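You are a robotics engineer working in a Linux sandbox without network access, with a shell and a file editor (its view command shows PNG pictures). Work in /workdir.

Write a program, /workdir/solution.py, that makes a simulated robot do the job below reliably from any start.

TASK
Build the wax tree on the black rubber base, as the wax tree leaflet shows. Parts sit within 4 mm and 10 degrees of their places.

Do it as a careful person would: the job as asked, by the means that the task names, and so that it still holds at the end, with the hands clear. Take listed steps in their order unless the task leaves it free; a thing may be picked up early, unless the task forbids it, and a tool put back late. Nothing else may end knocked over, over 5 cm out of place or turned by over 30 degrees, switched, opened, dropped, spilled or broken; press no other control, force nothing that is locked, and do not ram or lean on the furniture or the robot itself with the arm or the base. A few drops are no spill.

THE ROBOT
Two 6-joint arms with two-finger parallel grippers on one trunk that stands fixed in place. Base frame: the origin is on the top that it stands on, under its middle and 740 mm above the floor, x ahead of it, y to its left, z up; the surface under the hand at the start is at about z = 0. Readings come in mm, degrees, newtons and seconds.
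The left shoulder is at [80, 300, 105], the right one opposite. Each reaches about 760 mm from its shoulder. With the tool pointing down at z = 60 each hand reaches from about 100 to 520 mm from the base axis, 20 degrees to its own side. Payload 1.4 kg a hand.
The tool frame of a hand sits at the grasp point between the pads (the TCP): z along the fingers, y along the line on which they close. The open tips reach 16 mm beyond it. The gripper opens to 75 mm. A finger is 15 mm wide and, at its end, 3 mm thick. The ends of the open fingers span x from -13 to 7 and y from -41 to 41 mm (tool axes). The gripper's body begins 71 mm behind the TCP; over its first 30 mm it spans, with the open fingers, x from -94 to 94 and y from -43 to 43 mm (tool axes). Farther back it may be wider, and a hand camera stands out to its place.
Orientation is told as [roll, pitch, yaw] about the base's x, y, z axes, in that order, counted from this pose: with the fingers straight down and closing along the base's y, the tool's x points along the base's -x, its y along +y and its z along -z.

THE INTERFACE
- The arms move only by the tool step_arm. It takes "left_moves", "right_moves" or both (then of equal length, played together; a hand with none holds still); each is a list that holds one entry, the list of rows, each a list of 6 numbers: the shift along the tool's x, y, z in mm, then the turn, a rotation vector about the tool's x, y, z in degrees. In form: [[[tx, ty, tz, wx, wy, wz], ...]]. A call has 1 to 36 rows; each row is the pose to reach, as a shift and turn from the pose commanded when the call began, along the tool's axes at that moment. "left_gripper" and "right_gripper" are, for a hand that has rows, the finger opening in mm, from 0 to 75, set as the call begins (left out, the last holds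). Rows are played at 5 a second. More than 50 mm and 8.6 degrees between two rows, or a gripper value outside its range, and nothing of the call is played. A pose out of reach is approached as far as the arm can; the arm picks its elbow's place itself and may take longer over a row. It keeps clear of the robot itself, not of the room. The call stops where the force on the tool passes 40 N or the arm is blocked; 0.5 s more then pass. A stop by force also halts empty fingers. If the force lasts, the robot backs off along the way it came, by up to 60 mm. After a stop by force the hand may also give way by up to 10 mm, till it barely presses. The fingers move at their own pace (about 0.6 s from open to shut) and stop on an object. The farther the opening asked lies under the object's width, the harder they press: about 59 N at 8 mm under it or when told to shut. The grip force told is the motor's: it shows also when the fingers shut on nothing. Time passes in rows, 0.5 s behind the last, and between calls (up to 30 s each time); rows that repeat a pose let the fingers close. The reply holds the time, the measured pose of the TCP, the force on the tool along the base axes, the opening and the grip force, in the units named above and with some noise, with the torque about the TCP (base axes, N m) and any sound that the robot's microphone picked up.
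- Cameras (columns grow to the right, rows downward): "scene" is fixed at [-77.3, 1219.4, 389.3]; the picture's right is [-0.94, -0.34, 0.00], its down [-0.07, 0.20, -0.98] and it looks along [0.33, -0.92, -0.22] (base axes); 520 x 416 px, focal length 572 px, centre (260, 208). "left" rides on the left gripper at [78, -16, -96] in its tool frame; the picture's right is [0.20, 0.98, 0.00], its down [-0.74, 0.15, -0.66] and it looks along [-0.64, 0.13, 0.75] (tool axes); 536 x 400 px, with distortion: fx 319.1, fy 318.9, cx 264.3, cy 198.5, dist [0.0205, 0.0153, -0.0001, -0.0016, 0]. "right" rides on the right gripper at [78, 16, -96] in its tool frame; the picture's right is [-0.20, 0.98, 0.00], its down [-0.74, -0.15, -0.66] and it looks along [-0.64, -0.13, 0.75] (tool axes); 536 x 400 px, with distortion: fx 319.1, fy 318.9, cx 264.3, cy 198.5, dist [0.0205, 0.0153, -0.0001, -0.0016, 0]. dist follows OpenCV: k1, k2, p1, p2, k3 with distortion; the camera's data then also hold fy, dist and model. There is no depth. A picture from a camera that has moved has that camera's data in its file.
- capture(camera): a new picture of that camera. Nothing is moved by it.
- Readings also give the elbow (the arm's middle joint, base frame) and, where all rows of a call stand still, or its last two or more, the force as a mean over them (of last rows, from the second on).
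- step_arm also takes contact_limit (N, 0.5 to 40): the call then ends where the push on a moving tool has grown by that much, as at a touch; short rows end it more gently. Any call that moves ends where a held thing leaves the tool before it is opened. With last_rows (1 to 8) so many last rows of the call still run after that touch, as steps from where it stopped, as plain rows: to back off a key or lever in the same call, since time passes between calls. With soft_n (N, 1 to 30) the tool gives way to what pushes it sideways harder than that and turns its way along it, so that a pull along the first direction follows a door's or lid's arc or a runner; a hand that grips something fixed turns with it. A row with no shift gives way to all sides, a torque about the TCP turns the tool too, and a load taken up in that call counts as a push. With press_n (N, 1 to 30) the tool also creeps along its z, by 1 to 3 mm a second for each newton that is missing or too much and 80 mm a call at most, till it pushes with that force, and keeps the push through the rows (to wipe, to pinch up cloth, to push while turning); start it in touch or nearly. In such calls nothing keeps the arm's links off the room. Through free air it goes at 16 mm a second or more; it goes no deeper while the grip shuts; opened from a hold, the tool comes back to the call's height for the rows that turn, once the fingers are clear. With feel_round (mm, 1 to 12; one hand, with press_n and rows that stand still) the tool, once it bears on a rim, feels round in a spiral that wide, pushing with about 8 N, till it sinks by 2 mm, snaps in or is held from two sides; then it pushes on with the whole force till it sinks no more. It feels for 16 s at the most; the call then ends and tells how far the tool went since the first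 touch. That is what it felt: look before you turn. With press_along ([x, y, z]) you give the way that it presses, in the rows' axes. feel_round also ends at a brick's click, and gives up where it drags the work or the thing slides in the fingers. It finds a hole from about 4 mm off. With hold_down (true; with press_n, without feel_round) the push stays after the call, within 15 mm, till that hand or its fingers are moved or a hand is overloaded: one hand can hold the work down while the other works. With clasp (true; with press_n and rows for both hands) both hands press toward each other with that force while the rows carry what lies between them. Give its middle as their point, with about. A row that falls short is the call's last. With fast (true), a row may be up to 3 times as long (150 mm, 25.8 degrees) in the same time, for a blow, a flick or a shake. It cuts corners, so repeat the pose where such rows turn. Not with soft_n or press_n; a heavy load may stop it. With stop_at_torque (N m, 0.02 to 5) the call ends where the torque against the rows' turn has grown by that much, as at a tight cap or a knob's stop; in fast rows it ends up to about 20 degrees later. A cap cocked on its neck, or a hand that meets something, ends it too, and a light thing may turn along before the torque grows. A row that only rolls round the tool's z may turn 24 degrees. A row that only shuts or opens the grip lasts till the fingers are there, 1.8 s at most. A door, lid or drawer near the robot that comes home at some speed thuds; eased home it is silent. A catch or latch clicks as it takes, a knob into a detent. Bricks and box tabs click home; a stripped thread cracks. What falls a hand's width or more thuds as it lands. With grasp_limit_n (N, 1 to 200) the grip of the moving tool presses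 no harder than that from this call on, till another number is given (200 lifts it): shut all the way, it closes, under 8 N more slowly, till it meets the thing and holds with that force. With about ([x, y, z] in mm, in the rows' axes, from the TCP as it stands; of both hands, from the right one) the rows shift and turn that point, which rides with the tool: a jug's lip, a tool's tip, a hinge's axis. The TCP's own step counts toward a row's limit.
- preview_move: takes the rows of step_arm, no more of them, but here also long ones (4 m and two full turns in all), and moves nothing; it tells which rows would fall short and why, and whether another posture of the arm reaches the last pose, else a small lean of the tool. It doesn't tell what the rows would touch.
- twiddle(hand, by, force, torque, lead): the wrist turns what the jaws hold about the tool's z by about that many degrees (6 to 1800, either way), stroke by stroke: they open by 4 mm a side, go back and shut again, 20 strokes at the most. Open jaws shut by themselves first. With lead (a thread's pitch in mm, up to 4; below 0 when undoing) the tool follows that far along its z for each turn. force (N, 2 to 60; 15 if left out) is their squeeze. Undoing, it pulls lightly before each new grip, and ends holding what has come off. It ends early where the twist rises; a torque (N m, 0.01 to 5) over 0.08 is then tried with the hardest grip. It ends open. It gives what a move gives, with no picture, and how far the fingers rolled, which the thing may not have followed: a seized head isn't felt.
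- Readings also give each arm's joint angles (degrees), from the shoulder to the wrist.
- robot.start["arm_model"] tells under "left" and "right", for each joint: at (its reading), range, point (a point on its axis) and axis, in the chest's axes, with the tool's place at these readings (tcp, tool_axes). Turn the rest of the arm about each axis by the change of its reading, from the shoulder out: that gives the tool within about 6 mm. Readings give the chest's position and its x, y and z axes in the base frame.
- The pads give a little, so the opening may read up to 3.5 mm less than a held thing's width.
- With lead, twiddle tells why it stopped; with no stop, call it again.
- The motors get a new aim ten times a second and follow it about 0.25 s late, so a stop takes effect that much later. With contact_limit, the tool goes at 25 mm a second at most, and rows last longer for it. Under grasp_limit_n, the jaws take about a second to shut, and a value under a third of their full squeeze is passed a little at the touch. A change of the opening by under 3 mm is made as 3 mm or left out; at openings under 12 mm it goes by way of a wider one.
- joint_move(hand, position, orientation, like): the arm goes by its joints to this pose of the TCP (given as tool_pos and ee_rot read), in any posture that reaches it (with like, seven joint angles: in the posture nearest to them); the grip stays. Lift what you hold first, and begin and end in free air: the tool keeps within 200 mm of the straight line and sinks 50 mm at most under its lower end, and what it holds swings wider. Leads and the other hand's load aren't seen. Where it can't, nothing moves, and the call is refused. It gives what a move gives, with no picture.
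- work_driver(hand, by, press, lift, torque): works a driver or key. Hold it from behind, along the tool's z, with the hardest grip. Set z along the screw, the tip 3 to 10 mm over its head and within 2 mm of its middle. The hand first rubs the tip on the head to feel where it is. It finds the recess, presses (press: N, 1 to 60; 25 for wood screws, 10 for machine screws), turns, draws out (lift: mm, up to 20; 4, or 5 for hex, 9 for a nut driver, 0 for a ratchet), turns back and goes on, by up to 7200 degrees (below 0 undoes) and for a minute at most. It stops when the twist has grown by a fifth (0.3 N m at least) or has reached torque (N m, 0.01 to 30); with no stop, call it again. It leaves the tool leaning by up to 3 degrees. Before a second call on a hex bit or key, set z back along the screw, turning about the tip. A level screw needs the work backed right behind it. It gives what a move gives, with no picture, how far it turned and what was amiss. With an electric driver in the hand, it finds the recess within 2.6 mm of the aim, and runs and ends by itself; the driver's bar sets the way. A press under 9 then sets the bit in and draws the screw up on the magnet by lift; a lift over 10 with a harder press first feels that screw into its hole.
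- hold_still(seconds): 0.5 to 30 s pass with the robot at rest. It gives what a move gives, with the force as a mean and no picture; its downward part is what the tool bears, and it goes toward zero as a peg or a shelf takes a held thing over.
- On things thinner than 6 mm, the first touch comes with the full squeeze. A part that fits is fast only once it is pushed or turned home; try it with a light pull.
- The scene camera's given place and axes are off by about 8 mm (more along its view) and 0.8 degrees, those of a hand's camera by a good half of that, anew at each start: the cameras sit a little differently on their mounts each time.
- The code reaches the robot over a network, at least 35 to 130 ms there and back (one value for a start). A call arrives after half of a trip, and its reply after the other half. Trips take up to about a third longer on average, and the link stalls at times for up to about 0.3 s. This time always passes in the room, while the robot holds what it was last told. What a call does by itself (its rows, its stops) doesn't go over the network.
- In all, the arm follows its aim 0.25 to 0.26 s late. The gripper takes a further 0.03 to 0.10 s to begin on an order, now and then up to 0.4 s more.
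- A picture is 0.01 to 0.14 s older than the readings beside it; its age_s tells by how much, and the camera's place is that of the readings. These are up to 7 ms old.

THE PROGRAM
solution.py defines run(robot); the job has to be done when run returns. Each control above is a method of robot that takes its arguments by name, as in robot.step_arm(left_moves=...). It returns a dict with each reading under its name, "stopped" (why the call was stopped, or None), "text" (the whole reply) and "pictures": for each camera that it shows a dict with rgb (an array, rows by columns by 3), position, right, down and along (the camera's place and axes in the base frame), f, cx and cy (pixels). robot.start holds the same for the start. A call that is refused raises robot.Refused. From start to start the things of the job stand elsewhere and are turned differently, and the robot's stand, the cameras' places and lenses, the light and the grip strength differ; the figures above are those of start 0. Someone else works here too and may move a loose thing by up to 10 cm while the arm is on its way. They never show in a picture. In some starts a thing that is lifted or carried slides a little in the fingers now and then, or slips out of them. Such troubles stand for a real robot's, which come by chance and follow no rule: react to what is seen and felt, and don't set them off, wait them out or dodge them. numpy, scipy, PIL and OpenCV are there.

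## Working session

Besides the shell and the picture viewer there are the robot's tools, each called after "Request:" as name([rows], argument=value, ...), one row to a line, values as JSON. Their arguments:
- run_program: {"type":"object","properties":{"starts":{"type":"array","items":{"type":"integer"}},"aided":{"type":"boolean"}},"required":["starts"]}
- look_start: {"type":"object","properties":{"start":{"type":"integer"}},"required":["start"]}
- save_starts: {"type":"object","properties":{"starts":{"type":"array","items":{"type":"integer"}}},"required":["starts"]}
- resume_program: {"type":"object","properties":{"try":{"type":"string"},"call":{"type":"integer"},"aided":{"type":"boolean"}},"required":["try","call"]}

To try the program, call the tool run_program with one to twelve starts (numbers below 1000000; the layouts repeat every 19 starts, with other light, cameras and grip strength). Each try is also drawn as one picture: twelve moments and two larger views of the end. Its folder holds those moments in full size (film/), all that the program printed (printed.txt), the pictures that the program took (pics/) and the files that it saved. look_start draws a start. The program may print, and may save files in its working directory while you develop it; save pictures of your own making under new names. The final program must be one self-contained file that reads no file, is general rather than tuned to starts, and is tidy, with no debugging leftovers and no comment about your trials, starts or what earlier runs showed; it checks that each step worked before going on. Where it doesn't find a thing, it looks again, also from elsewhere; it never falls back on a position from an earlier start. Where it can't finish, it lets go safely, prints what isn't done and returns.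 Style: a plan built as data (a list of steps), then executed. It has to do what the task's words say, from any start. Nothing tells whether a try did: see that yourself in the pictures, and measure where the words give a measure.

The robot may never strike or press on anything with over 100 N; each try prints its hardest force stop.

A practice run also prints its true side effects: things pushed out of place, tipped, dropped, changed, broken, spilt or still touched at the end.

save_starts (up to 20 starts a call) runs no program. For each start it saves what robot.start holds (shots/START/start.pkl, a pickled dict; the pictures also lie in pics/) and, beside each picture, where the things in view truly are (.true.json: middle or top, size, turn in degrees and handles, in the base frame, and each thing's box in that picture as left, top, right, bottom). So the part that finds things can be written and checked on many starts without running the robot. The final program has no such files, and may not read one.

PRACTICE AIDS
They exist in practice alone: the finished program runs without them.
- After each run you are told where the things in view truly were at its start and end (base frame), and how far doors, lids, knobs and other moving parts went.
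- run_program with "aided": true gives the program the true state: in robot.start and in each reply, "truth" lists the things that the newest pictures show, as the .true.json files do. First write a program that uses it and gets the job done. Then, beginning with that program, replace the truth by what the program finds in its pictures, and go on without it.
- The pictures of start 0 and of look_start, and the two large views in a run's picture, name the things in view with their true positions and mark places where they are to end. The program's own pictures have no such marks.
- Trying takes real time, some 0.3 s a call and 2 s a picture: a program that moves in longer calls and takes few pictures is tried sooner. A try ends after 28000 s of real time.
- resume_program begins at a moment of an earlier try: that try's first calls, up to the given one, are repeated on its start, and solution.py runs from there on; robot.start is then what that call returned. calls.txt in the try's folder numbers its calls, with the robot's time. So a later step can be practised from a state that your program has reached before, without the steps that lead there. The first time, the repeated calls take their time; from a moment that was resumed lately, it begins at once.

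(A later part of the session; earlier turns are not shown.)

```bash
cd /workdir; cat src/a_geometry.py src/b_shapes.py src/c_kinematics.py src/d_belief.py
```

```text
"""Builds the wax tree on the rubber base.

The arms are soft and their readings are off by degrees, so all is done by eye: the outlines of the parts are fitted in
the hand cameras' pictures, one Kalman filter holds the parts' poses and the arms' errors, and a hand is nudged until the
part that it holds is seen to be in place. Lengths are in mm, angles in degrees.
"""
import itertools
from collections import Counter, namedtuple
from contextlib import suppress

import cv2
import numpy as np
from scipy.linalg import block_diag
from scipy.sparse.csgraph import dijkstra
from scipy.spatial import ConvexHull
from scipy.spatial.distance import cdist
from scipy.spatial.transform import Rotation


class Trouble(Exception):
    """A step did not work out."""


class Astray(Trouble):
    """A hand did not quite get to its goal."""


# ---------------------------------------------------------------- geometry

X, Y, Z = np.eye(3)
RAD = np.pi / 180
norm, inv = np.linalg.norm, np.linalg.inv


def unit(v):
    return v / np.maximum(norm(v, axis=-1, keepdims=True), 1e-9)


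def wrap(angle, period=360):
    return (angle + period / 2) % period - period / 2


def heading(v):
    return np.arctan2(v[..., 1], v[..., 0]) / RAD


def shift(v):
    T = np.eye(4)
    T[:3, 3] = v
    return T


def turn(v):
    """The pose for a rotation vector, or a stack of poses for many."""
    v = np.asarray(v, float) * RAD
    T = np.zeros(v.shape[:-1] + (4, 4))
    T[..., :3, :3], T[..., 3, 3] = cv2.Rodrigues(v)[0] if v.ndim == 1 else Rotation.from_rotvec(v).as_matrix(), 1
    return T


def motion(six):
    """The pose for a shift and a rotation vector."""
    T = turn(six[3:])
    T[:3, 3] = six[:3]
    return T


def six_of(T):
    return np.concatenate([T[..., :3, 3], Rotation.from_matrix(T[..., :3, :3]).as_rotvec() / RAD], axis=-1)


def carry(T, points):
    """Points moved by a pose, or by each pose of a stack."""
    if T.ndim == 2:
        return points @ T[:3, :3].T + T[:3, 3]
    return points @ T[:, :3, :3].transpose(0, 2, 1) + T[:, None, :3, 3]


def adjoint(T):
    """Takes a small motion told in the frame T into the frame that T is told in."""
    R, (x, y, z) = T[:3, :3], T[:3, 3]
    A = np.zeros((6, 6))
    A[:3, :3] = A[3:, 3:] = R
    A[:3, 3:] = np.array([[0, -z, y], [z, 0, -x], [-y, x, 0]]) @ R * RAD
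    return A


def lean(T):
    """Angle between a pose's z and the z of its frame."""
    return np.arccos(np.clip(T[..., 2, 2], -1, 1)) / RAD


def slanted(T):
    return bool(lean(T) > 5)


def fallen(T):
    return bool(lean(T) > 30)


def variance(sigmas):
    return np.diag(np.square(sigmas, dtype=float))


def shift_variance(way):
    return np.pad(np.outer(way, way), (0, 3))


def level_variance(T, sigmas):
    """The covariance in the axes of T for deviations that are told along the table's axes."""
    back = block_diag(T[:3, :3].T, T[:3, :3].T)
    return back @ variance(sigmas) @ back.T


def grid(*axes):
    return np.array(list(itertools.product(*axes)), float)
# ---------------------------------------------------------------- solids

class Shape:
    """A solid made of convex pieces, each given by its corners."""

    def __init__(self, pieces):
        self.points = np.vstack(pieces)
        bounds = np.cumsum([0] + [len(piece) for piece in pieces])
        self.pieces = [slice(a, b) for a, b in zip(bounds, bounds[1:])]
        planes, ends, sides = [], [], []
        for piece in self.pieces:
            hull = ConvexHull(self.points[piece])
            normals = hull.equations[:, :3]
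            face, other = np.repeat(np.arange(len(normals)), 3), hull.neighbors.ravel()
            crease = (face < other) & ((normals[face] * normals[other]).sum(1) < 1 - 1e-7)
            ends.append(hull.simplices[:, [[1, 2], [0, 2], [0, 1]]].reshape(-1, 2)[crease] + piece.start)
            sides.append(np.stack([normals[face[crease]], normals[other[crease]]], 1))
            planes.append(np.unique(hull.equations.round(5), axis=0))
        self.ends, self.sides = np.vstack(ends), np.vstack(sides)
        self.planes = np.vstack(planes).astype(np.float32)
        self.first_planes = np.cumsum([0] + [len(p) for p in planes[:-1]])
        self.middle = (self.points.min(0) + self.points.max(0)) / 2
        self.radius = norm(self.points - self.middle, axis=1).max()

    def hit(self, eye, rays):
        """How far each ray goes from the eye till it meets the solid."""
        reach = np.full(len(rays), np.inf)
        to = self.middle - eye
        near = to @ to - (rays @ to) ** 2 < self.radius ** 2
        if near.any():
            rate = self.planes[:, :3] @ rays[near].T.astype(np.float32)
            rate[rate == 0] = 1e-9
            t = -(self.planes @ np.r_[eye, 1]).astype(np.float32)[:, None] / rate
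            enter = np.maximum.reduceat(np.where(rate < 0, t, 0), self.first_planes)
            leave = np.minimum.reduceat(np.where(rate > 0, t, np.inf), self.first_planes)
            reach[near] = np.where(enter < leave, enter, np.inf).min(0)
        return reach

    def outline(self, eye, step, grazing):
        """Points on the pieces' outlines, `step` radians apart as the eye sees them, and their outward normals.
        A flat top is left out if it is seen at less than the grazing angle."""
        a, b = self.points[self.ends[:, 0]], self.points[self.ends[:, 1]]
        facing = (self.sides * unit(eye - a)[:, None]).sum(2)
        on = (facing.prod(1) < 0) & ~((self.sides[..., 2] > 0.9999) & (facing > 0) & (facing < grazing)).any(1)
        a, b = a[on], b[on]
        across = np.cross(unit(a - eye), unit(b - eye))
        outward = unit(across) * np.sign((across * self.sides[on].sum(1)).sum(1))[:, None]
        length = norm(across, axis=1)
        total = np.cumsum(length)
        at = np.arange(step / 2, length.sum() - 1e-9, step)
        i = np.searchsorted(total, at)
        share = ((total[i] - at) / length[i])[:, None]
        return a[i] * share + b[i] * (1 - share), outward[i]

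    def wire(self, step):
        """Points along all edges, no farther apart than a step."""
        points = [np.linspace(a, b, 2 + int(norm(a - b) / step)) for a, b in self.points[self.ends]]
        return np.unique(np.vstack(points).round(3), axis=0)

    def distance(self, points):
        """A lower bound of each point's distance from the solid."""
        beyond = self.planes[:, :3] @ points.T.astype(np.float32) + self.planes[:, 3:]
        return np.min([piece.max(0) for piece in np.split(beyond, self.first_planes[1:])], axis=0)


def lathe(profile, sides=20):
    angles = np.arange(sides) * 2 * np.pi / sides
    widen = 1 + (np.pi / sides) ** 2 / 6
    return np.array([[widen * r * np.cos(a), widen * r * np.sin(a), z] for r, z in profile for a in angles])


def slab(polygon, half):
    return np.array([[x, y, z] for x, z in polygon for y in (-half, half)])


def bevelled(outer, inner, half, bevel):
    return np.vstack([slab(outer, half - bevel), slab(inner, half)])


def arc(radius, height, angles):
    return np.c_[radius * np.sin(np.radians(angles)), height - radius * np.cos(np.radians(angles))]


def band(outer, inner, half, bevel):
    inset = unit(outer - inner) * bevel
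    pairs = [slice(i, i + 2) for i in range(len(outer) - 1)]
    return [bevelled(np.r_[outer[p], inner[p]], np.r_[(outer - inset)[p], (inner + inset)[p]], half, bevel) for p in pairs]


# ---------------------------------------------------------------- the kit
# A part's frame has its origin at the part's lower end and its z upward along the tree; flat parts lie in its x-z plane.

Kind = namedtuple('Kind', 'colour shape balls period foot lying grips depth')
Grip = namedtuple('Grip', 'height width headings cost')
Kind.__doc__ = """balls: spheres that wrap it; period: the turn after which it looks the same (0: round); foot: its height
where it is kept; lying: its tilts and rolls when it has fallen over; depth: how far it slides into or onto its seat."""

SPOKES = [turn(72 * k * Z) for k in range(5)]
CUP_CIRCLE = 31
ALL_ROUND = ()
SHEET = shift(44.5 * Z) @ turn(-60 * Y)  # the leaflet is told by the black disc in its lower right corner
SHEET_CORNERS = carry(SHEET, np.array([(-51, -85, 0), (251, -85, 0), (251, 335, 0), (-51, 335, 0)]))
LEAFLET = Shape([np.r_[SHEET_CORNERS, grid([168], (-85, 335), [0])]])


def peg(top):
    return lathe([(5, top - 12), (5, top - 1.5), (3.7, top)])


def stem(top):
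    return lathe([(1.5, 0), (2.05, 0.7), (2.05, top)], 12)


def wheel_pieces():
    cup = lathe([(5, 0), (5, 12.4)], 16) + CUP_CIRCLE * Y
    spoke = carry(turn(-90 * X), lathe([(2.75, 7), (2.75, 28)], 12)) + 3 * Z
    return [lathe([(9.5, 0), (9.5, 46)], 28), peg(57)] + [carry(T, piece) for T in SPOKES for piece in (cup, spoke)]


def ring_pieces():
    angles = np.linspace(0, 360, 21)
    head = bevelled(grid((-5.56, 5.56), (34.94, 37.56)), grid((-5.15, 5.15), (35.35, 37.15)), 4.18, 0.41)
    return [stem(15.8), head] + band(arc(11.05, 25.84, angles), arc(8.73, 25.84, angles), 3.02, 0.69)


def crescent_pieces():
    span = np.linspace(-1, 1, 13)
    return [stem(15.7)] + band(arc(11.51, 26.2, 110.9 * span), arc(7.49, 27.56, 102.5 * span), 2.91, 0.31)


def drop_pieces():
    side = [(6.79, 18.4), (8.6, 24.52), (7.15, 27.83)]
    polygon = np.array([(0, 14.17), (0, 37.74)] + side + [(-x, z) for x, z in side])
    return [stem(16.2), bevelled(polygon, polygon - 0.5 * unit(polygon - [0, 24]), 2.93, 0.5)]


def star_pieces():
    rays = [slab(np.r_[arc(16.6, 30.1, [a]), arc(7.5, 30.1, [a - 36, a + 36, a + 180])], 2.9) for a in range(180, 540, 72)]
    return [lathe([(9.5, 0), (9.5, 15.2)], 28), lathe([(4, 14), (4, 30)], 12)] + rays


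def mirrored(balls):
    return np.array([(side * x, 0, z, radius) for x, z, radius in balls for side in ((-1, 1) if x else (0,))], float)


def pattern(colour, pieces, balls, face_height, widest_height, width):
    grips = [Grip(face_height, 6, (0, 180), 0), Grip(widest_height, width, (90, 270), 25)]
    return Kind(colour, Shape(pieces), mirrored(balls + [(0, 3, 3), (0, 10, 4)]), 180, 5, [(90, 0), (71, 90)], grips, 9)


KINDS = {
    'base': Kind('black', Shape([lathe([(55.2, 0), (55.2, 18)], 64), lathe([(14, 17), (9, 26)])]),
                 np.array([(0, 0, 15, 12)] + [(x, y, 7, 13) for x, y in arc(45, 0, range(0, 360, 24))]), 0, 0, [], [], 0),
    'leaflet': Kind('black', Shape([carry(SHEET, lathe([(34.5, 0), (34.5, 0.1)], 48))]),
                    np.c_[np.vstack(np.linspace(SHEET_CORNERS[:3], SHEET_CORNERS[1:], 9)), [8] * 27], 360, 0, [], [], 0),
    'button': Kind('red', Shape([lathe([(3.8, 0), (4.95, 1.4), (4.95, 19)]), lathe([(9.5, 18), (9.5, 30)], 28), peg(41)]),
                   mirrored([(0, 6, 6.5), (0, 24, 11), (0, 36, 6)]), 0, 0, [(90, 0)],
                   [Grip(25, 19, ALL_ROUND, 0), Grip(32, 19, ALL_ROUND, 8)], 18),
    'wheel': Kind('red', Shape(wheel_pieces()),
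                  np.array([(0, 0, z, 10.5) for z in (9, 19, 29, 40)] + [(0, 0, 52, 6)]
                           + [(*carry(T, CUP_CIRCLE * Y + 6 * Z), 7.5) for T in SPOKES]), 72, 0, [(120, 0)],
                  [Grip(34, 19, ALL_ROUND, 0), Grip(44, 19, ALL_ROUND, 5)], 11),
    'star': Kind('pink', Shape(star_pieces()), mirrored([(0, 8, 11), (6, 22, 7), (9, 33, 7), (0, 41, 6)]), 180, 0,
                 [(90, 0), (97, 35), (97, -35)],
                 [Grip(29, 7, (0, 180), 0), Grip(9, 19, (-22, 22, 158, 202), 8), Grip(33, 30, (90, 270), 20)], 11),
    'ring': pattern('blue', ring_pieces(), [(5.5, 21, 6), (5.5, 32, 6)], 28, 25.8, 22),
    'crescent': pattern('green', crescent_pieces(), [(8, 26, 5), (4, 19, 5)], 21.5, 26, 23),
    'drop': pattern('yellow', drop_pieces(), [(4, 23, 5.5), (0, 32, 5.5)], 25, 24.5, 17),
}
BOARD = Shape([grid((-15, 15), (-15, 15), (0, 15.5))])  # the bit of its board round a pattern's stem
# ---------------------------------------------------------------- the arms' build
# Joints, from the foot out: swing, shoulder, elbow, wrist pitch, wrist side, roll.

FEET = {'left': (60, 300, 0), 'right': (60, -300, 0)}
LOWEST, HIGHEST = np.array([-145, -85, 25, -88, -88, -118]), np.array([145, 115, 173, 88, 88, 118])
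STIFFNESS = np.array([80, 80, 80, 10, 10, 10]) * RAD  # N m for a degree
SWING, SHOULDER = np.eye(6)[:2]
FINGERS_DOWN = np.diag([-1.0, 1, -1, 1])
PINCH = np.array([-1, 0, 9])  # the point between the pads that holds a part


def finger(side):
    """A finger with its pad at y = 0, from sections of (front z, back x, back z, inner and outer y at front and back)."""
    sections = [(14.79, -5.99, 14.79, -0.36, 2.92, -0.36, 3.07), (-11.83, -30.14, -11.83, 0.91, 7.63, 0.91, 7.36),
                (-52.33, -82.61, -69.66, 2.84, 24.46, 3.67, 32.03), (-55, -80, -60, 2.97, 25.4, 3.2, 12)]
    corners = [[(6.4, a, z), (6.4, b, z), (x, c, back), (x, d, back)] for z, x, back, a, b, c, d in sections]
    return Shape([np.array(a + b) * [1, side, 1] for a, b in zip(corners, corners[1:])])


FINGERS = {side: finger(side) for side in (-1, 1)}
PALM = Shape([slab([(9, -58), (-94, -69), (-94, -100), (9, -100)], 56)])
HAND = Shape([PALM.points, grid((60, 104), (-30, 30), (-84, -122)), grid((-120, 0), (-40, 40), (-100, -200))])
SELF_BALLS = np.array([(x, side * y, z, r) for side in (-1, 1)  # the robot keeps these off the axes of its own links
                       for x, y, z, r in [(84, 14, -115, 53), (-14, 45, -77, 62), (-4, 44, -6, 46)]])


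def forward(joints):
    """The tool's pose in the frame of the foot, and the places of shoulder, elbow and the two wrist joints."""
    swing, shoulder, elbow, pitch, side, roll = np.moveaxis(np.radians(joints), -1, 0)[..., None]
    out, across = np.cos(swing) * X + np.sin(swing) * Y, np.cos(swing) * Y - np.sin(swing) * X

    def way(angle):
        return np.sin(angle) * out + np.cos(angle) * Z

    wrist, level = way(shoulder + elbow + pitch), way(shoulder + elbow + pitch + np.pi / 2)
    links = [105.05 * Z + 20 * out, 264 * way(shoulder), 252.24 * way(shoulder + elbow - 13.76 * RAD), 74 * wrist]
    knots = np.cumsum(np.stack(links, -2), -2)
    z, sideways = np.cos(side) * wrist + np.sin(side) * across, np.cos(side) * across - np.sin(side) * wrist
    x, y = np.cos(roll) * level + np.sin(roll) * sideways, np.cos(roll) * sideways - np.sin(roll) * level
    T = np.zeros(x.shape[:-1] + (4, 4))
    T[..., :3, :] = np.stack([x, y, z, knots[..., 3, :] + 44 * x + 166.3 * z], -1)
    T[..., 3, 3] = 1
    return T, knots


def inverse(T):
    """The joints for tool poses in the frame of the foot; for a pose too far away the elbow is outside its range."""
    x, z = T[..., :3, 0], T[..., :3, 2]
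    centre = T[..., :3, 3] - 44 * x - 166.3 * z - 105.05 * Z
    out = unit(centre * [1, 1, 0])
    across = np.cross(Z, out)
    slope = np.arctan2((z * out).sum(-1), z[..., 2]) % (2 * np.pi)
    level = np.cos(slope)[..., None] * out - np.sin(slope)[..., None] * Z
    roll = np.arctan2((x * np.cross(z, level)).sum(-1), (x * level).sum(-1))
    far, high = (centre * out).sum(-1) - 74 * np.sin(slope) - 20, centre[..., 2] - 74 * np.cos(slope)
    cosine = (far ** 2 + high ** 2 - 264 ** 2 - 252.24 ** 2) / (2 * 264 * 252.24)
    bend = np.arccos(np.clip(cosine, -1, 1))
    shoulder = np.arctan2(far, high) - np.arctan2(252.24 * np.sin(bend), 264 + 252.24 * cosine)
    elbow = bend + 13.76 * RAD
    side = np.arcsin(np.clip((z * across).sum(-1), -1, 1))
    return np.stack([heading(out) * RAD, shoulder, elbow, slope - shoulder - elbow, side, roll], -1) / RAD


def leeway(joints):
    """About how many degrees are left till a joint's range ends or the hand meets its own arm."""
    T, knots = forward(joints)
    balls = np.einsum('...ij,kj->...ki', T[..., :3, :3], SELF_BALLS[:, :3]) + T[..., None, :3, 3] - knots[..., :1, :]
    left = np.minimum(joints - LOWEST, HIGHEST - joints).min(-1)
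    for link, girth in (knots[..., 1:2, :] - knots[..., :1, :], 0), (-knots[..., :1, :], 11):
        along = np.clip((balls * link).sum(-1) / (link * link).sum(-1), 0, 1)[..., None]
        left = np.minimum(left, (norm(balls - along * link, axis=-1) - SELF_BALLS[:, 3] - girth).min(-1) / 3)
    return left


def jacobian(joints):
    """The tool's motion in its own axes for a degree of each joint."""
    T = forward(joints + 0.01 * np.eye(7, 6, -1))[0]
    return six_of(inv(T[0]) @ T[1:]).T / 0.01


def weight_torque(joints):
    T, knots = forward(joints + 0.01 * np.eye(7, 6, -1))
    energy = 9.81e-3 * (knots[..., 2] @ [0.7, 1.2, 0.725, 0.625] + 0.75 * T[:, 2] @ [-40, 0, -95, 1])
    return (energy[1:] - energy[0]) / (0.01 * RAD)


def friction(joints):
    """By how many degrees each joint trails its aim, as it turns backward and as it turns forward."""
    load = weight_torque(joints) / STIFFNESS
    return np.array([0.45, 0.48, 0.5, 0.78, 0.66, 0.78]) + 0.15 * np.abs(load) + np.outer([-0.025, 0.025], load)


def raised(joints, height):
    """The joints that have the pads higher up; the hand tips as far as it must to get there."""
    pinch = forward(joints)[0] @ shift(PINCH)
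    across = carry(turn(joints[0] * Z), Y) @ pinch[:3, :3]
    tips = np.arange(-30, 31, 2)
    options = inverse(shift(height * Z) @ pinch @ turn(np.outer(tips, across)) @ shift(-PINCH))
    return options[np.argmax(np.minimum(leeway(options), 3) - np.abs(tips) / 100)]


def grasp_pose(height, yaw, tilt):
    """The tool's pose when it pinches an upright axis at a height; a positive tilt lowers the camera."""
    return shift(height * Z) @ turn(np.multiply.outer(yaw, Z)) @ turn(np.multiply.outer(tilt, -Y)) @ FINGERS_DOWN @ shift(-PINCH)
# ---------------------------------------------------------------- what is believed

class Belief:
    """An extended Kalman filter; each frame owns some rows of its covariance."""

    def __init__(self):
        self.frames = []
        self.spread = np.zeros((0, 0))

    def add(self, frame, spread):
        frame.rows = len(self.spread) + np.arange(len(spread))
        self.frames.append(frame)
        self.spread = block_diag(self.spread, spread)

    def remove(self, frame):
        self.frames.remove(frame)
        self.spread = np.delete(np.delete(self.spread, frame.rows, 0), frame.rows, 1)
        for other in self.frames:
            if other.rows[0] > frame.rows[0]:
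                other.rows = other.rows - len(frame.rows)

    def measure(self, sensitivity, surprise, noise):
        shared = sensitivity @ self.spread
        gain = np.linalg.solve(shared @ sensitivity.T + noise, shared).T
        self.spread -= gain @ shared
        self.spread = (self.spread + self.spread.T) / 2
        step = gain @ surprise
        for frame in self.frames:
            frame.correct(step[frame.rows])


class Frame:
    """An uncertain pose that rides on another frame, or on the table if it has no parent."""

    def __init__(self, belief, parent, pose, spread):
        self.belief, self.parent, self.pose = belief, parent, pose
        self.effect = np.eye(6)
        belief.add(self, spread)

    def correct(self, step):
        self.pose = self.pose @ motion(step)

    def place(self):
        return self.parent.place() @ self.pose if self.parent else self.pose

    def sensitivity(self):
        """How this frame moves, in its own axes, with each unknown of the filter."""
        if self.parent:
            rates = adjoint(inv(self.pose)) @ self.parent.sensitivity()
        else:
            rates = np.zeros((6, len(self.belief.spread)))
        rates[:, self.rows] += self.effect
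        return rates

    def seen_from(self, other):
        """This frame's pose in another one, and that pose's sensitivity."""
        if other is None:
            return self.place(), self.sensitivity()
        pose = inv(other.place()) @ self.place()
        return pose, self.sensitivity() - adjoint(inv(pose)) @ other.sensitivity()

    def loosen(self, spread):
        self.belief.spread[np.ix_(self.rows, self.rows)] += spread

    def attach(self, parent):
        self.pose, rates = self.seen_from(parent)
        self.parent = parent
        spread = self.belief.spread
        spread[self.rows] = rates @ spread
        spread[:, self.rows] = spread @ rates.T


class Tool(Frame):
    """The tool's true pose. A joint is off by a fixed angle, by its give and its play under load, and by chance."""

    CHANCE = np.array([0.12, 0.07, 0.07, 0.09, 0.09, 0.1])

    def __init__(self, belief, foot):
        sigmas = np.r_[2, 1, 1, 2.5, 2.5, 4, [0.02] * 3, [0.05] * 3, [0.1] * 6, self.CHANCE]
        super().__init__(belief, foot, np.eye(4), variance(sigmas))
        self.errors = np.outer([0, -0.05, -0.08, 0], np.ones(6))
        self.joints, self.causes = np.zeros(6), np.ones((4, 6))

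    def offset(self):
        return (self.errors * self.causes).sum(0)

    def correct(self, step):
        self.errors += step.reshape(4, 6)
        self.pose = forward(self.joints + self.offset())[0]

    def doubt(self):
        self.loosen(variance(np.r_[[0.03] * 6, [0] * 12, self.CHANCE]))

    def follow(self, joints, aim):
        """Takes the joints' readings after a move."""
        load = weight_torque(joints) / STIFFNESS + aim - joints
        self.joints, self.causes[1], self.causes[2] = joints, load, np.tanh(load / 0.3)
        self.errors[3] = 0
        chance, spread = self.rows[18:], self.belief.spread
        spread[chance] = 0
        spread[:, chance] = 0
        self.loosen(variance(np.r_[[0.015] * 6, [0] * 12, self.CHANCE]))
        self.pose = forward(joints + self.offset())[0]
        self.effect = np.tile(jacobian(joints + self.offset()), 4) * self.causes.ravel()


class Thing(Frame):
    """A part of the kit. It lies loose, rides on a tool, or sits on another thing."""

    APART = np.cos(13 * RAD)

    def __init__(self, belief, name, pose, spread):
        super().__init__(belief, None, pose, spread)
        self.name = name
        self.sights, self.misses = [], []  # directions, well apart, in which it was seen, and has been missed since
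        self.tries = []  # the tool's poses on it in which a hand has set out to take it

    @property
    def kind(self):
        return KINDS[self.name]

    @property
    def checked(self):
        return len(self.sights) > 1

    @property
    def proven(self):
        return self.parent is not None or self.checked

    def note(self, directions, eye):
        way = unit(self.middle() - eye)
        if all(way @ before < self.APART for before in directions):
            directions.append(way)

    def stack(self):
        """This thing and those that it sits on."""
        return [self] + (self.parent.stack() if isinstance(self.parent, Thing) else [])

    def come_to_rest(self):
        """Notes that a part of the trunk, left alone, stands straight on the axis of what bears it."""
        straight, which = shift(self.pose[2, 3] * Z) @ turn(heading(self.pose[:3, 0]) * Z), [0, 1, 3, 4]
        self.belief.measure(np.eye(len(self.belief.spread))[self.rows[which]], six_of(inv(self.pose) @ straight)[which],
                            variance([0.5, 0.5, 0.7, 0.7]))

    def middle(self):
        return carry(self.place(), self.kind.shape.middle)

    def balls(self):
        return np.c_[carry(self.place(), self.kind.balls[:, :3]), self.kind.balls[:, 3]]
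```

```bash
cd /workdir; cat src/e_picture.py src/f_arm.py
```

```text
# ---------------------------------------------------------------- pictures

COLOURS = {  # the hues at which a likeness sets in, is full, wanes and ends; the saturations at which it sets in and is full
    'red': ((338, 348, 369, 380), (0.15, 0.5)), 'pink': ((285, 315, 345, 356), (0.07, 0.3)),
    'yellow': ((33, 43, 62, 80), (0.15, 0.55)), 'green': ((60, 95, 155, 185), (0.07, 0.33)),
    'blue': ((180, 205, 245, 300), (0.12, 0.4))}

Solid = namedtuple('Solid', 'colour shape pose')
Fit = namedtuple('Fit', 'pose information pull share count')


class Lens:
    def __init__(self, data):
        self.focal = np.array([data['f'], data.get('fy', data['f'])])
        self.centre = np.array([data['cx'], data['cy']]) - 0.4
        self.distortion = np.array(data.get('dist', np.zeros(5)), float)
        self.size = np.array(data['rgb'].shape[1::-1])

    def pixels(self, points):
        x, y = np.moveaxis(points[..., :2] / np.maximum(points[..., 2:], 1), -1, 0)
        k1, k2, p1, p2, k3 = self.distortion
        r = np.minimum(x * x + y * y, 1.5)
        swell = 1 + r * (k1 + r * (k2 + r * k3)) + np.clip(2 * p1 * y + 2 * p2 * x, -0.02, 0.02)
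        return np.stack([x * swell + p2 * r, y * swell + p1 * r], -1) * self.focal + self.centre

    def ray(self, pixel):
        ray = Z.copy()
        for _ in range(4):
            ray[:2] += (pixel - self.pixels(ray)) / self.focal
        return ray

    def shows(self, pixels, margin):
        return ((pixels > margin) & (pixels < self.size - 1 - margin)).all(-1)

    def paint(self, solids):
        canvas = np.zeros(self.size[::-1], np.uint8)
        for _, shape, pose in solids:
            points = carry(pose, shape.points)
            corners = (8 * self.pixels(points)).astype(np.int32)
            for piece in shape.pieces:
                if points[piece, 2].min() > 15:
                    cv2.fillConvexPoly(canvas, cv2.convexHull(corners[piece]), 1, shift=3)
        return canvas


def grown(mask, pixels):
    return cv2.dilate(mask, cv2.getStructuringElement(cv2.MORPH_ELLIPSE, (2 * pixels + 1,) * 2))


def sample(image, pixels):
    return cv2.remap(image, pixels.astype(np.float32), None, cv2.INTER_LINEAR, borderMode=cv2.BORDER_REPLICATE)


class Picture(Lens):
    """A picture in which solids, posed in the camera's frame, are fitted by their outlines."""

    FEWEST = 7  # points of an outline

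    def __init__(self, data):
        super().__init__(data)
        tints = unit(data['rgb'][::8, ::8].reshape(-1, 3) + 1.0) * 3 ** 0.5
        greys = tints[np.argsort(np.ptp(tints, axis=1))[:len(tints) * 3 // 4]]
        self.rgb = (data['rgb'] / np.median(greys, axis=0)).astype(np.float32)
        hue, saturation, value = cv2.split(cv2.cvtColor(cv2.GaussianBlur(self.rgb, (0, 0), 0.7), cv2.COLOR_RGB2HSV))
        chroma = saturation * value
        self.grey = chroma < 0.22 * value
        self.likeness = {'black': -4 * np.log(value + 10)}
        self.masks = {'black': np.float32((value < 0.42 * np.percentile(value[::4, ::4], 70)) & (chroma < 16))}
        for colour, (hues, (pale, full)) in COLOURS.items():
            by_hue = np.interp(range(361), hues, (0, 1, 1, 0), period=360).astype(np.float32)[hue.astype(int)]
            self.likeness[colour] = by_hue * np.clip((chroma / (value + 8) - pale) / (full - pale), 0, 1)
            self.masks[colour] = np.float32(self.likeness[colour] > 0.55)

    def contour(self, solid, others):
        """The points of a solid's outline, in its own frame, that stand out clearly, and their normals."""
        colour, shape, pose = solid
        grazing = 0.4 * (colour == 'blue')  # from low down, the top of a ring looks grey
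        points, normals = shape.outline(inv(pose)[:3, 3], (2 + shape.radius / 50) / self.focal[0], grazing)
        seen = carry(pose, points)
        keep = np.flatnonzero((seen[:, 2] > 25) & self.shows(self.pixels(seen), 5))
        for other in [solid] + others:
            sight, outward = unit(seen[keep]), normals[keep] @ pose[:3, :3].T / self.focal[0]
            rays = unit(np.vstack([sight + pixels * outward for pixels in (0.3, 2.5, -2)]))
            eye = inv(other.pose)
            reach = other.shape.hit(eye[:3, 3], rays @ eye[:3, :3].T).reshape(3, -1)
            hidden = (reach < norm(seen[keep], axis=1)).any(0) & (other is not solid)
            blends = np.isfinite(reach[:2]).any(0) & (other.colour == colour)
            keep = keep[~hidden & ~blends]
        return points[keep], normals[keep]

    def project(self, pose, points, normals):
        """Pixels and normals of outline points, and how far each moves along its normal as the solid moves."""
        seen = carry(pose, points)
        pixels = self.pixels(seen)
        outward = unit(self.pixels(seen + 0.1 * normals @ pose[:3, :3].T) - pixels)
        scaled = outward * self.focal
        slope = np.c_[scaled, -(scaled * seen[:, :2]).sum(1) / seen[:, 2]] / seen[:, 2:] @ pose[:3, :3]
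        return pixels, outward, np.c_[slope, np.cross(points, slope) * RAD]

    def edges(self, colour, pixels, outward, reach):
        """How far along each normal the colour ends, and whether it does so within reach."""
        def profile(image, start, steps):
            return sample(image, pixels[:, None] + outward[:, None] * (start[:, None] + steps)[..., None])

        steps = np.arange(-reach - 2, reach + 2.1, 0.5)
        middles, start = steps[2:-2], np.zeros(len(pixels))
        if colour == 'black':
            inside = -np.sqrt(profile(self.rgb, start, steps).mean(2)) / 5
        else:
            inside = profile(self.likeness[colour], start, steps)
        drop = inside[:, :-4] - inside[:, 4:]
        offset, found = middles[(drop * (2 * reach + 1 - np.abs(middles))).argmax(1)], drop.max(1) > 0.18
        steps = np.arange(-2.5, 2.6, 0.5)
        for _ in range(2):
            colours = profile(self.rgb, offset, steps)
            colours *= (colours / (colours.mean((1, 2), keepdims=True) + 1)) ** 0.4 / 1.4  # blur favours the bright side
            if colour == 'yellow':  # in shade it differs from wood and red wax by little but its hue
                hue = unit(np.cross(colours[:, 0].mean(0), np.ones(3)))
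                colours += 2 * colours @ np.outer(hue, hue)
            if colour != 'black':
                colours -= 0.8 * colours.mean(2, keepdims=True)
            contrast = colours[:, 0] - colours[:, -1]
            fall = np.maximum(((colours[:, :-2] - colours[:, 2:]) * unit(contrast)[:, None]).sum(2), 0) ** 3 + 1e-6
            offset = offset + fall @ steps[1:-1] / fall.sum(1)
        return offset + (0.15 if colour == 'black' else 0.07), found & (norm(contrast, axis=1) > 12)

    def search(self, solid, points, normals, spread):
        """The pose, among those that the covariance allows, at which the outline best encloses the colour."""
        pixels, outward, rates = self.project(solid.pose, points, normals)
        drift = np.stack([self.pixels(carry(solid.pose @ motion(step), points)) - pixels for step in np.eye(6)])
        few = slice(None, None, 1 + len(points) // 90)
        root = np.linalg.cholesky(spread)
        doubt = norm(rates @ root, axis=1).mean()
        draws = np.random.default_rng(0).normal(size=(1500, 6))
        draws[0] = 0
        best = np.zeros(6)
        for scale, count in (1.3, 1500), (0.5, 600), (0.2, 300), (0.1, 200):
            blur = np.clip(doubt * scale / 6, 0.8, 5)
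            mask = cv2.GaussianBlur(self.likeness[solid.colour], (0, 0), blur)
            tried = best + scale * draws[:count]
            moved = pixels[few] + np.tensordot(tried @ root.T, drift[:, few], 1)
            step = (1 + blur) * outward[few]
            score = np.clip(sample(mask, moved - step) - sample(mask, moved + step), -0.5, 1).mean(1)
            best = tried[np.argmax(score - 0.004 * (tried ** 2).sum(1))]
        return solid.pose @ motion(root @ best)

    def fit(self, solid, spread, others, search=False):
        """Fits a solid whose pose is known up to a covariance. Gives None if too little of it is in view."""
        spread = spread + 1e-6 * np.eye(6)
        prior, pose = inv(spread), solid.pose
        points, normals = self.contour(solid, others)
        if search and len(points) >= self.FEWEST:
            pose = self.search(solid, points, normals, spread)
        traced = solid.pose
        for reach in (5, 4, 3, 2, 2) if search else (4, 3, 2):
            if np.abs(six_of(inv(traced) @ pose)).max() > 2:
                traced = pose
                points, normals = self.contour(solid._replace(pose=pose), others)
            if len(points) < self.FEWEST:
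                return None
            pixels, outward, rates = self.project(pose, points, normals)
            offset, found = self.edges(solid.colour, pixels, outward, reach)
            weight = found / (1 + (offset / (0.12 * reach ** 2)) ** 2) / 0.5 ** 2
            rates, gone = np.c_[rates, np.ones(len(rates))], six_of(inv(solid.pose) @ pose)
            table = (rates.T * weight) @ np.c_[rates, offset + rates[:, :6] @ gone]
            table = table[:6] - np.outer(table[:6, 6], table[6]) / (table[6, 6] + 0.15 ** -2)  # edges share a bias
            information, pull = table[:, :6], table[:, 7]
            step = np.linalg.solve(information + prior, pull)
            pose = solid.pose @ motion(step)
        hits = found & (np.abs(offset - rates[:, :6] @ (step - gone)) < 1)
        shaded = (sample(self.rgb, (pixels - 2 * outward)[None])[0].max(1) < 40) & (solid.colour != 'black')
        return Fit(pose, information, pull, hits.mean() / (1 - min(np.mean(shaded & ~hits), 0.2)), len(points))

    def match(self, solid, evidence, box):
        """Slides a solid's silhouette over a box of the picture. Gives the best score, up to 1, and that shift."""
        silhouette = self.paint([solid])
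        x, y, width, height = cv2.boundingRect(silhouette)
        left, top, box_width, box_height, area = box
        if not 0.35 * area < cv2.countNonZero(silhouette) < 2.5 * area:
            return 0, np.zeros(2)
        inside = np.pad(silhouette[y:y + height, x:x + width], 4)
        rim = grown(inside, 4) - grown(inside, 1)
        kernel = (inside / inside.sum() - rim / rim.sum()).astype(np.float32)
        size = np.maximum([box_width, box_height], [width, height]) + np.abs([box_width - width, box_height - height]) + 16
        corner = np.array([left + box_width // 2, top + box_height // 2]) - size // 2
        window = cv2.warpAffine(evidence, np.c_[np.eye(2), -corner], tuple(size.tolist()))
        _, score, _, at = cv2.minMaxLoc(cv2.matchTemplate(window, kernel, cv2.TM_CCORR))
        return score, corner + at + 4 - (x, y)
# ---------------------------------------------------------------- moving an arm

class Arm:
    KICK = np.array([2, 1.45, 1.4, 1.35, 1.5, 1.35])  # a jerk of one row stirs a joint at this many times its friction
    YIELD = np.array([0.45, 0.65, 0.65, 0.45, 0.4, 0.4])  # and the joint follows this share of the rest
    FINEST = np.array([0.08, 0.2, 0.2, 0.06, 0.06, 0.06])  # give or take this much

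    def __init__(self, robot, side, belief):
        self.robot, self.side, self.stand = robot, side, shift(FEET[side])
        data = robot.start['pictures'][side]
        eye = shift(data['position'])
        eye[:3, :3] = Rotation.from_matrix(np.c_[data['right'], data['down'], data['along']]).as_matrix()
        self.foot = Frame(belief, None, self.stand, variance([2, 2, 3, 0.7, 0.9, 0.01]))
        self.tool = Tool(belief, self.foot)
        self.camera = Frame(belief, self.tool, inv(self.told(robot.start)) @ eye, variance([3, 3, 5, 0.4, 0.4, 0.4]))
        self.lens = Lens(data)
        self.kicks, self.drags, self.strays = np.array([self.KICK, self.KICK]), np.ones((2, 6)), np.zeros(6)
        self.held, self.deliveries, self.finger_fits, self.trail = None, 0, 0, []
        self.aim = inverse(inv(self.stand) @ self.told(robot.start))
        self.read(robot.start)

    def told(self, reply):
        pose = shift(reply[f'{self.side}_tool_pos'])
        pose[:3, :3] = Rotation.from_euler('xyz', reply[f'{self.side}_ee_rot'], degrees=True).as_matrix()
        return pose @ FINGERS_DOWN

    def read(self, reply):
        """Takes the joints from their own readings and from the tool's, which together are finer than either."""
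        self.angles, self.opening = list(reply[f'{self.side}_joint angles']), reply[f'{self.side}_opening']
        self.force = np.array(reply[f'{self.side}_contact_force'])
        mirror = 1 if self.side == 'right' else -1
        rough = (np.delete(self.angles, 2) - [0, 0, 0, 0, 90, 0]) * [mirror, 1, 1, 1, -mirror, mirror]
        weights = np.repeat([0.3, 0.75], 3)
        miss = six_of(inv(self.stand @ forward(rough)[0]) @ self.told(reply)) * weights
        rates = jacobian(rough) * weights[:, None]
        self.joints = rough + np.linalg.solve(rates.T @ rates + np.eye(6), rates.T @ miss)
        self.tool.follow(self.joints, self.aim)

    def solve(self, poses):
        """The readings at which the tool truly has these poses."""
        return inverse(inv(self.foot.place()) @ poses) - self.tool.offset()

    def poses(self, joints):
        return self.foot.place() @ forward(joints + self.tool.offset())[0]

    def rates(self, point):
        """How a point of the tool moves and turns, along the table's axes, for a degree of each joint."""
        frame = self.tool.place() @ shift(point)
        return adjoint(shift(-frame[:3, 3]) @ self.tool.place()) @ jacobian(self.joints + self.tool.offset())

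    def solids(self):
        tool = self.tool.place()
        fingers = [Solid('black', shape, tool @ shift(side * self.opening / 2 * Y)) for side, shape in FINGERS.items()]
        return fingers + [Solid('black', PALM, tool)]

    def settle(self):
        """Sets the aim to where the arm is, so that rows count from a known pose."""
        pose = self.stand @ forward(self.joints)[0]
        angles = Rotation.from_matrix((pose @ FINGERS_DOWN)[:3, :3]).as_euler('xyz', degrees=True)
        self.aim = self.joints
        try:
            self.read(self.robot.joint_move(hand=self.side, position=pose[:3, 3].tolist(), orientation=angles.tolist(),
                                            like=self.angles))
        except self.robot.Refused:
            print(f'The {self.side} arm goes on from where it is read.')

    def play(self, rows, opening=None, **options):
        """Plays rows of joint angles, with more rows between those that lie too far apart."""
        rows = np.vstack([self.aim, *rows])
        poses = forward(rows)[0]
        steps = six_of(inv(poses[:-1]) @ poses[1:])
        parts = 1 + np.maximum(norm(steps[:, :3], axis=1) / 47, norm(steps[:, 3:], axis=1) / 8.2).astype(int)
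        rows = np.vstack([np.linspace(a, b, n + 1)[1:] for a, b, n in zip(rows, rows[1:], parts)])
        if opening is not None:
            options[f'{self.side}_gripper'] = float(opening)
        for chunk in np.array_split(rows, -(-len(rows) // 36)):
            moves = six_of(inv(forward(self.aim)[0]) @ forward(chunk)[0])
            reply = self.robot.step_arm(**{f'{self.side}_moves': [moves.tolist()]}, **options)
            self.aim = chunk[-1]
            self.read(reply)
            if reply['stopped']:
                self.settle()
                raise Trouble(f"the {self.side} arm was stopped: {reply['stopped']}")

    def grip(self, opening, **options):
        self.play([self.aim] * 2, opening, **options)

    def lead(self, joints, way):
        """How far the aim has to be ahead of joints that are to move in a way."""
        back, forth = friction(joints) * self.drags
        return np.where(way > 0, forth, -back) * (way != 0)

    def course(self, goal, pace, straight):
        """The rows that lead to a posture, on the shortest way for the joints or for the tool."""
        way = goal - self.joints
        poses = forward(np.linspace(self.joints, goal, 9))[0]
        steps = 8 * six_of(inv(poses[:-1]) @ poses[1:])
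        count = 2 + int(max(norm(steps[:, :3], axis=1).max() / 26, norm(steps[:, 3:], axis=1).max() / 5) / pace)
        halfway = inverse(poses[0] @ motion(six_of(inv(poses[0]) @ poses[-1]) / 2))
        bow = 4 * (halfway - self.joints - way / 2) * straight
        shares = (1 - np.cos(np.linspace(0, np.pi, count + 1)[1:, None])) / 2
        slopes = way + (1 - 2 * shares) * bow
        return self.joints + shares * (way + (1 - shares) * bow) + self.lead(goal, slopes * (np.abs(slopes) > 0.3))

    def glide(self, goal, opening=None, pace=1.0, straight=False):
        """Goes to a posture, and learns from where the joints stop how much they drag."""
        rows = self.course(goal, pace, straight)
        self.play([rows, rows[-1], goal], opening)
        self.strays[:] = 0
        short, lead = goal - self.joints, rows[-1] - goal
        if norm(jacobian(goal) @ short / np.repeat([25, 4], 3)) > 1:
            self.settle()
            raise Trouble(f'the {self.side} arm fell short')
        lesson = np.clip(short * lead / (lead ** 2 + 0.01), -0.4, 0.4)
        self.drags = np.clip(self.drags + 0.2 * lesson * [lead < 0, lead > 0], 0.5, 2)

    def lift(self, height):
        self.glide(raised(self.joints, height), pace=0.4, straight=True)

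    def press(self, goal, point, force):
        """Goes to a posture nearby and bears down at a point of the tool. Then it lets up and stays where it is."""
        lead = -force * self.rates(point)[2] / (1000 * RAD * STIFFNESS)
        rows = self.course(goal, 0.15, False)
        self.play([rows, rows[-1] + lead / 2] + [rows[-1] + lead] * 2)
        self.play([self.joints])

    def sink(self, point, depth):
        """Lowers a point of the tool by the shoulder alone, on a known arc, while friction locks the other joints."""
        self.nudge(-SHOULDER * depth / self.rates(point)[2, 1])

    def nudge(self, change):
        """Turns joints by a little. Small turns are made as jerks, whose size is learnt from how far the joints follow."""
        start, sign, size = self.joints, np.sign(change), np.abs(change)
        jerked, which = size < 0.6, ((sign > 0).astype(int), np.arange(6))
        lag, lead = friction(start)[which], self.lead(start, change * ~jerked)
        first = np.where(jerked, sign * (self.kicks[which] * lag + size / self.YIELD), lead + 0.7 * change)
        self.play([start + row for row in [first] + [lead + change] * (0 if jerked.all() else 3) + [change]])
        followed = (self.joints - start) * sign
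        lesson = np.clip(0.4 * (size - followed) / self.YIELD, -0.3, 0.3) / lag + 0.08 * (followed < 0.04)
        self.kicks[which] = np.clip(self.kicks[which] + lesson * jerked * (size > 0), 0.6, 2.8)
        self.strays += 0.5 * (np.abs(followed - size) - self.strays) * jerked * (size > 0)

    def strictness(self, point, tolerance):
        """Like `rates`, in tolerances; a shift sideways counts as it will be when the shoulder has made up the height."""
        rates = self.rates(point)
        slant = rates[:, 1] / rates[2, 1] * [1, 1, 0, 1, 1, 1]
        return (rates - np.outer(slant, rates[2])) / np.array(tolerance)[:, None]

    def mend(self, goal, rates):
        """Nudges the arm toward a posture by those few joints that promise the most, and rather not by those that have
        strayed lately. Tells whether any nudge promised a gain."""
        error = rates @ (goal - self.joints)
        chosen = grid(*[(0, 1)] * 6)
        changes = chosen * (np.linalg.pinv(rates * chosen[:, None]) @ error)
        scatter = chosen * np.clip(0.06 + 0.35 * np.abs(changes), self.FINEST, 0.25) * norm(rates, axis=0)
        left = ((error - changes @ rates.T) ** 2).sum(1)
        costs = left + left ** 2 / 8 + (scatter ** 2).sum(1)
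        gainful, wary = costs < costs[0], chosen @ (np.maximum(self.strays - 0.2, 0) * norm(rates, axis=0)) ** 2
        if not gainful.any():
            return False
        change = changes[gainful][(costs + wary)[gainful].argmin()]
        if leeway(self.joints + change) < 0:
            raise Trouble(f'the {self.side} arm does not reach that far')
        self.nudge(change / max(1, np.abs(change).max() / 4))
        return True
```

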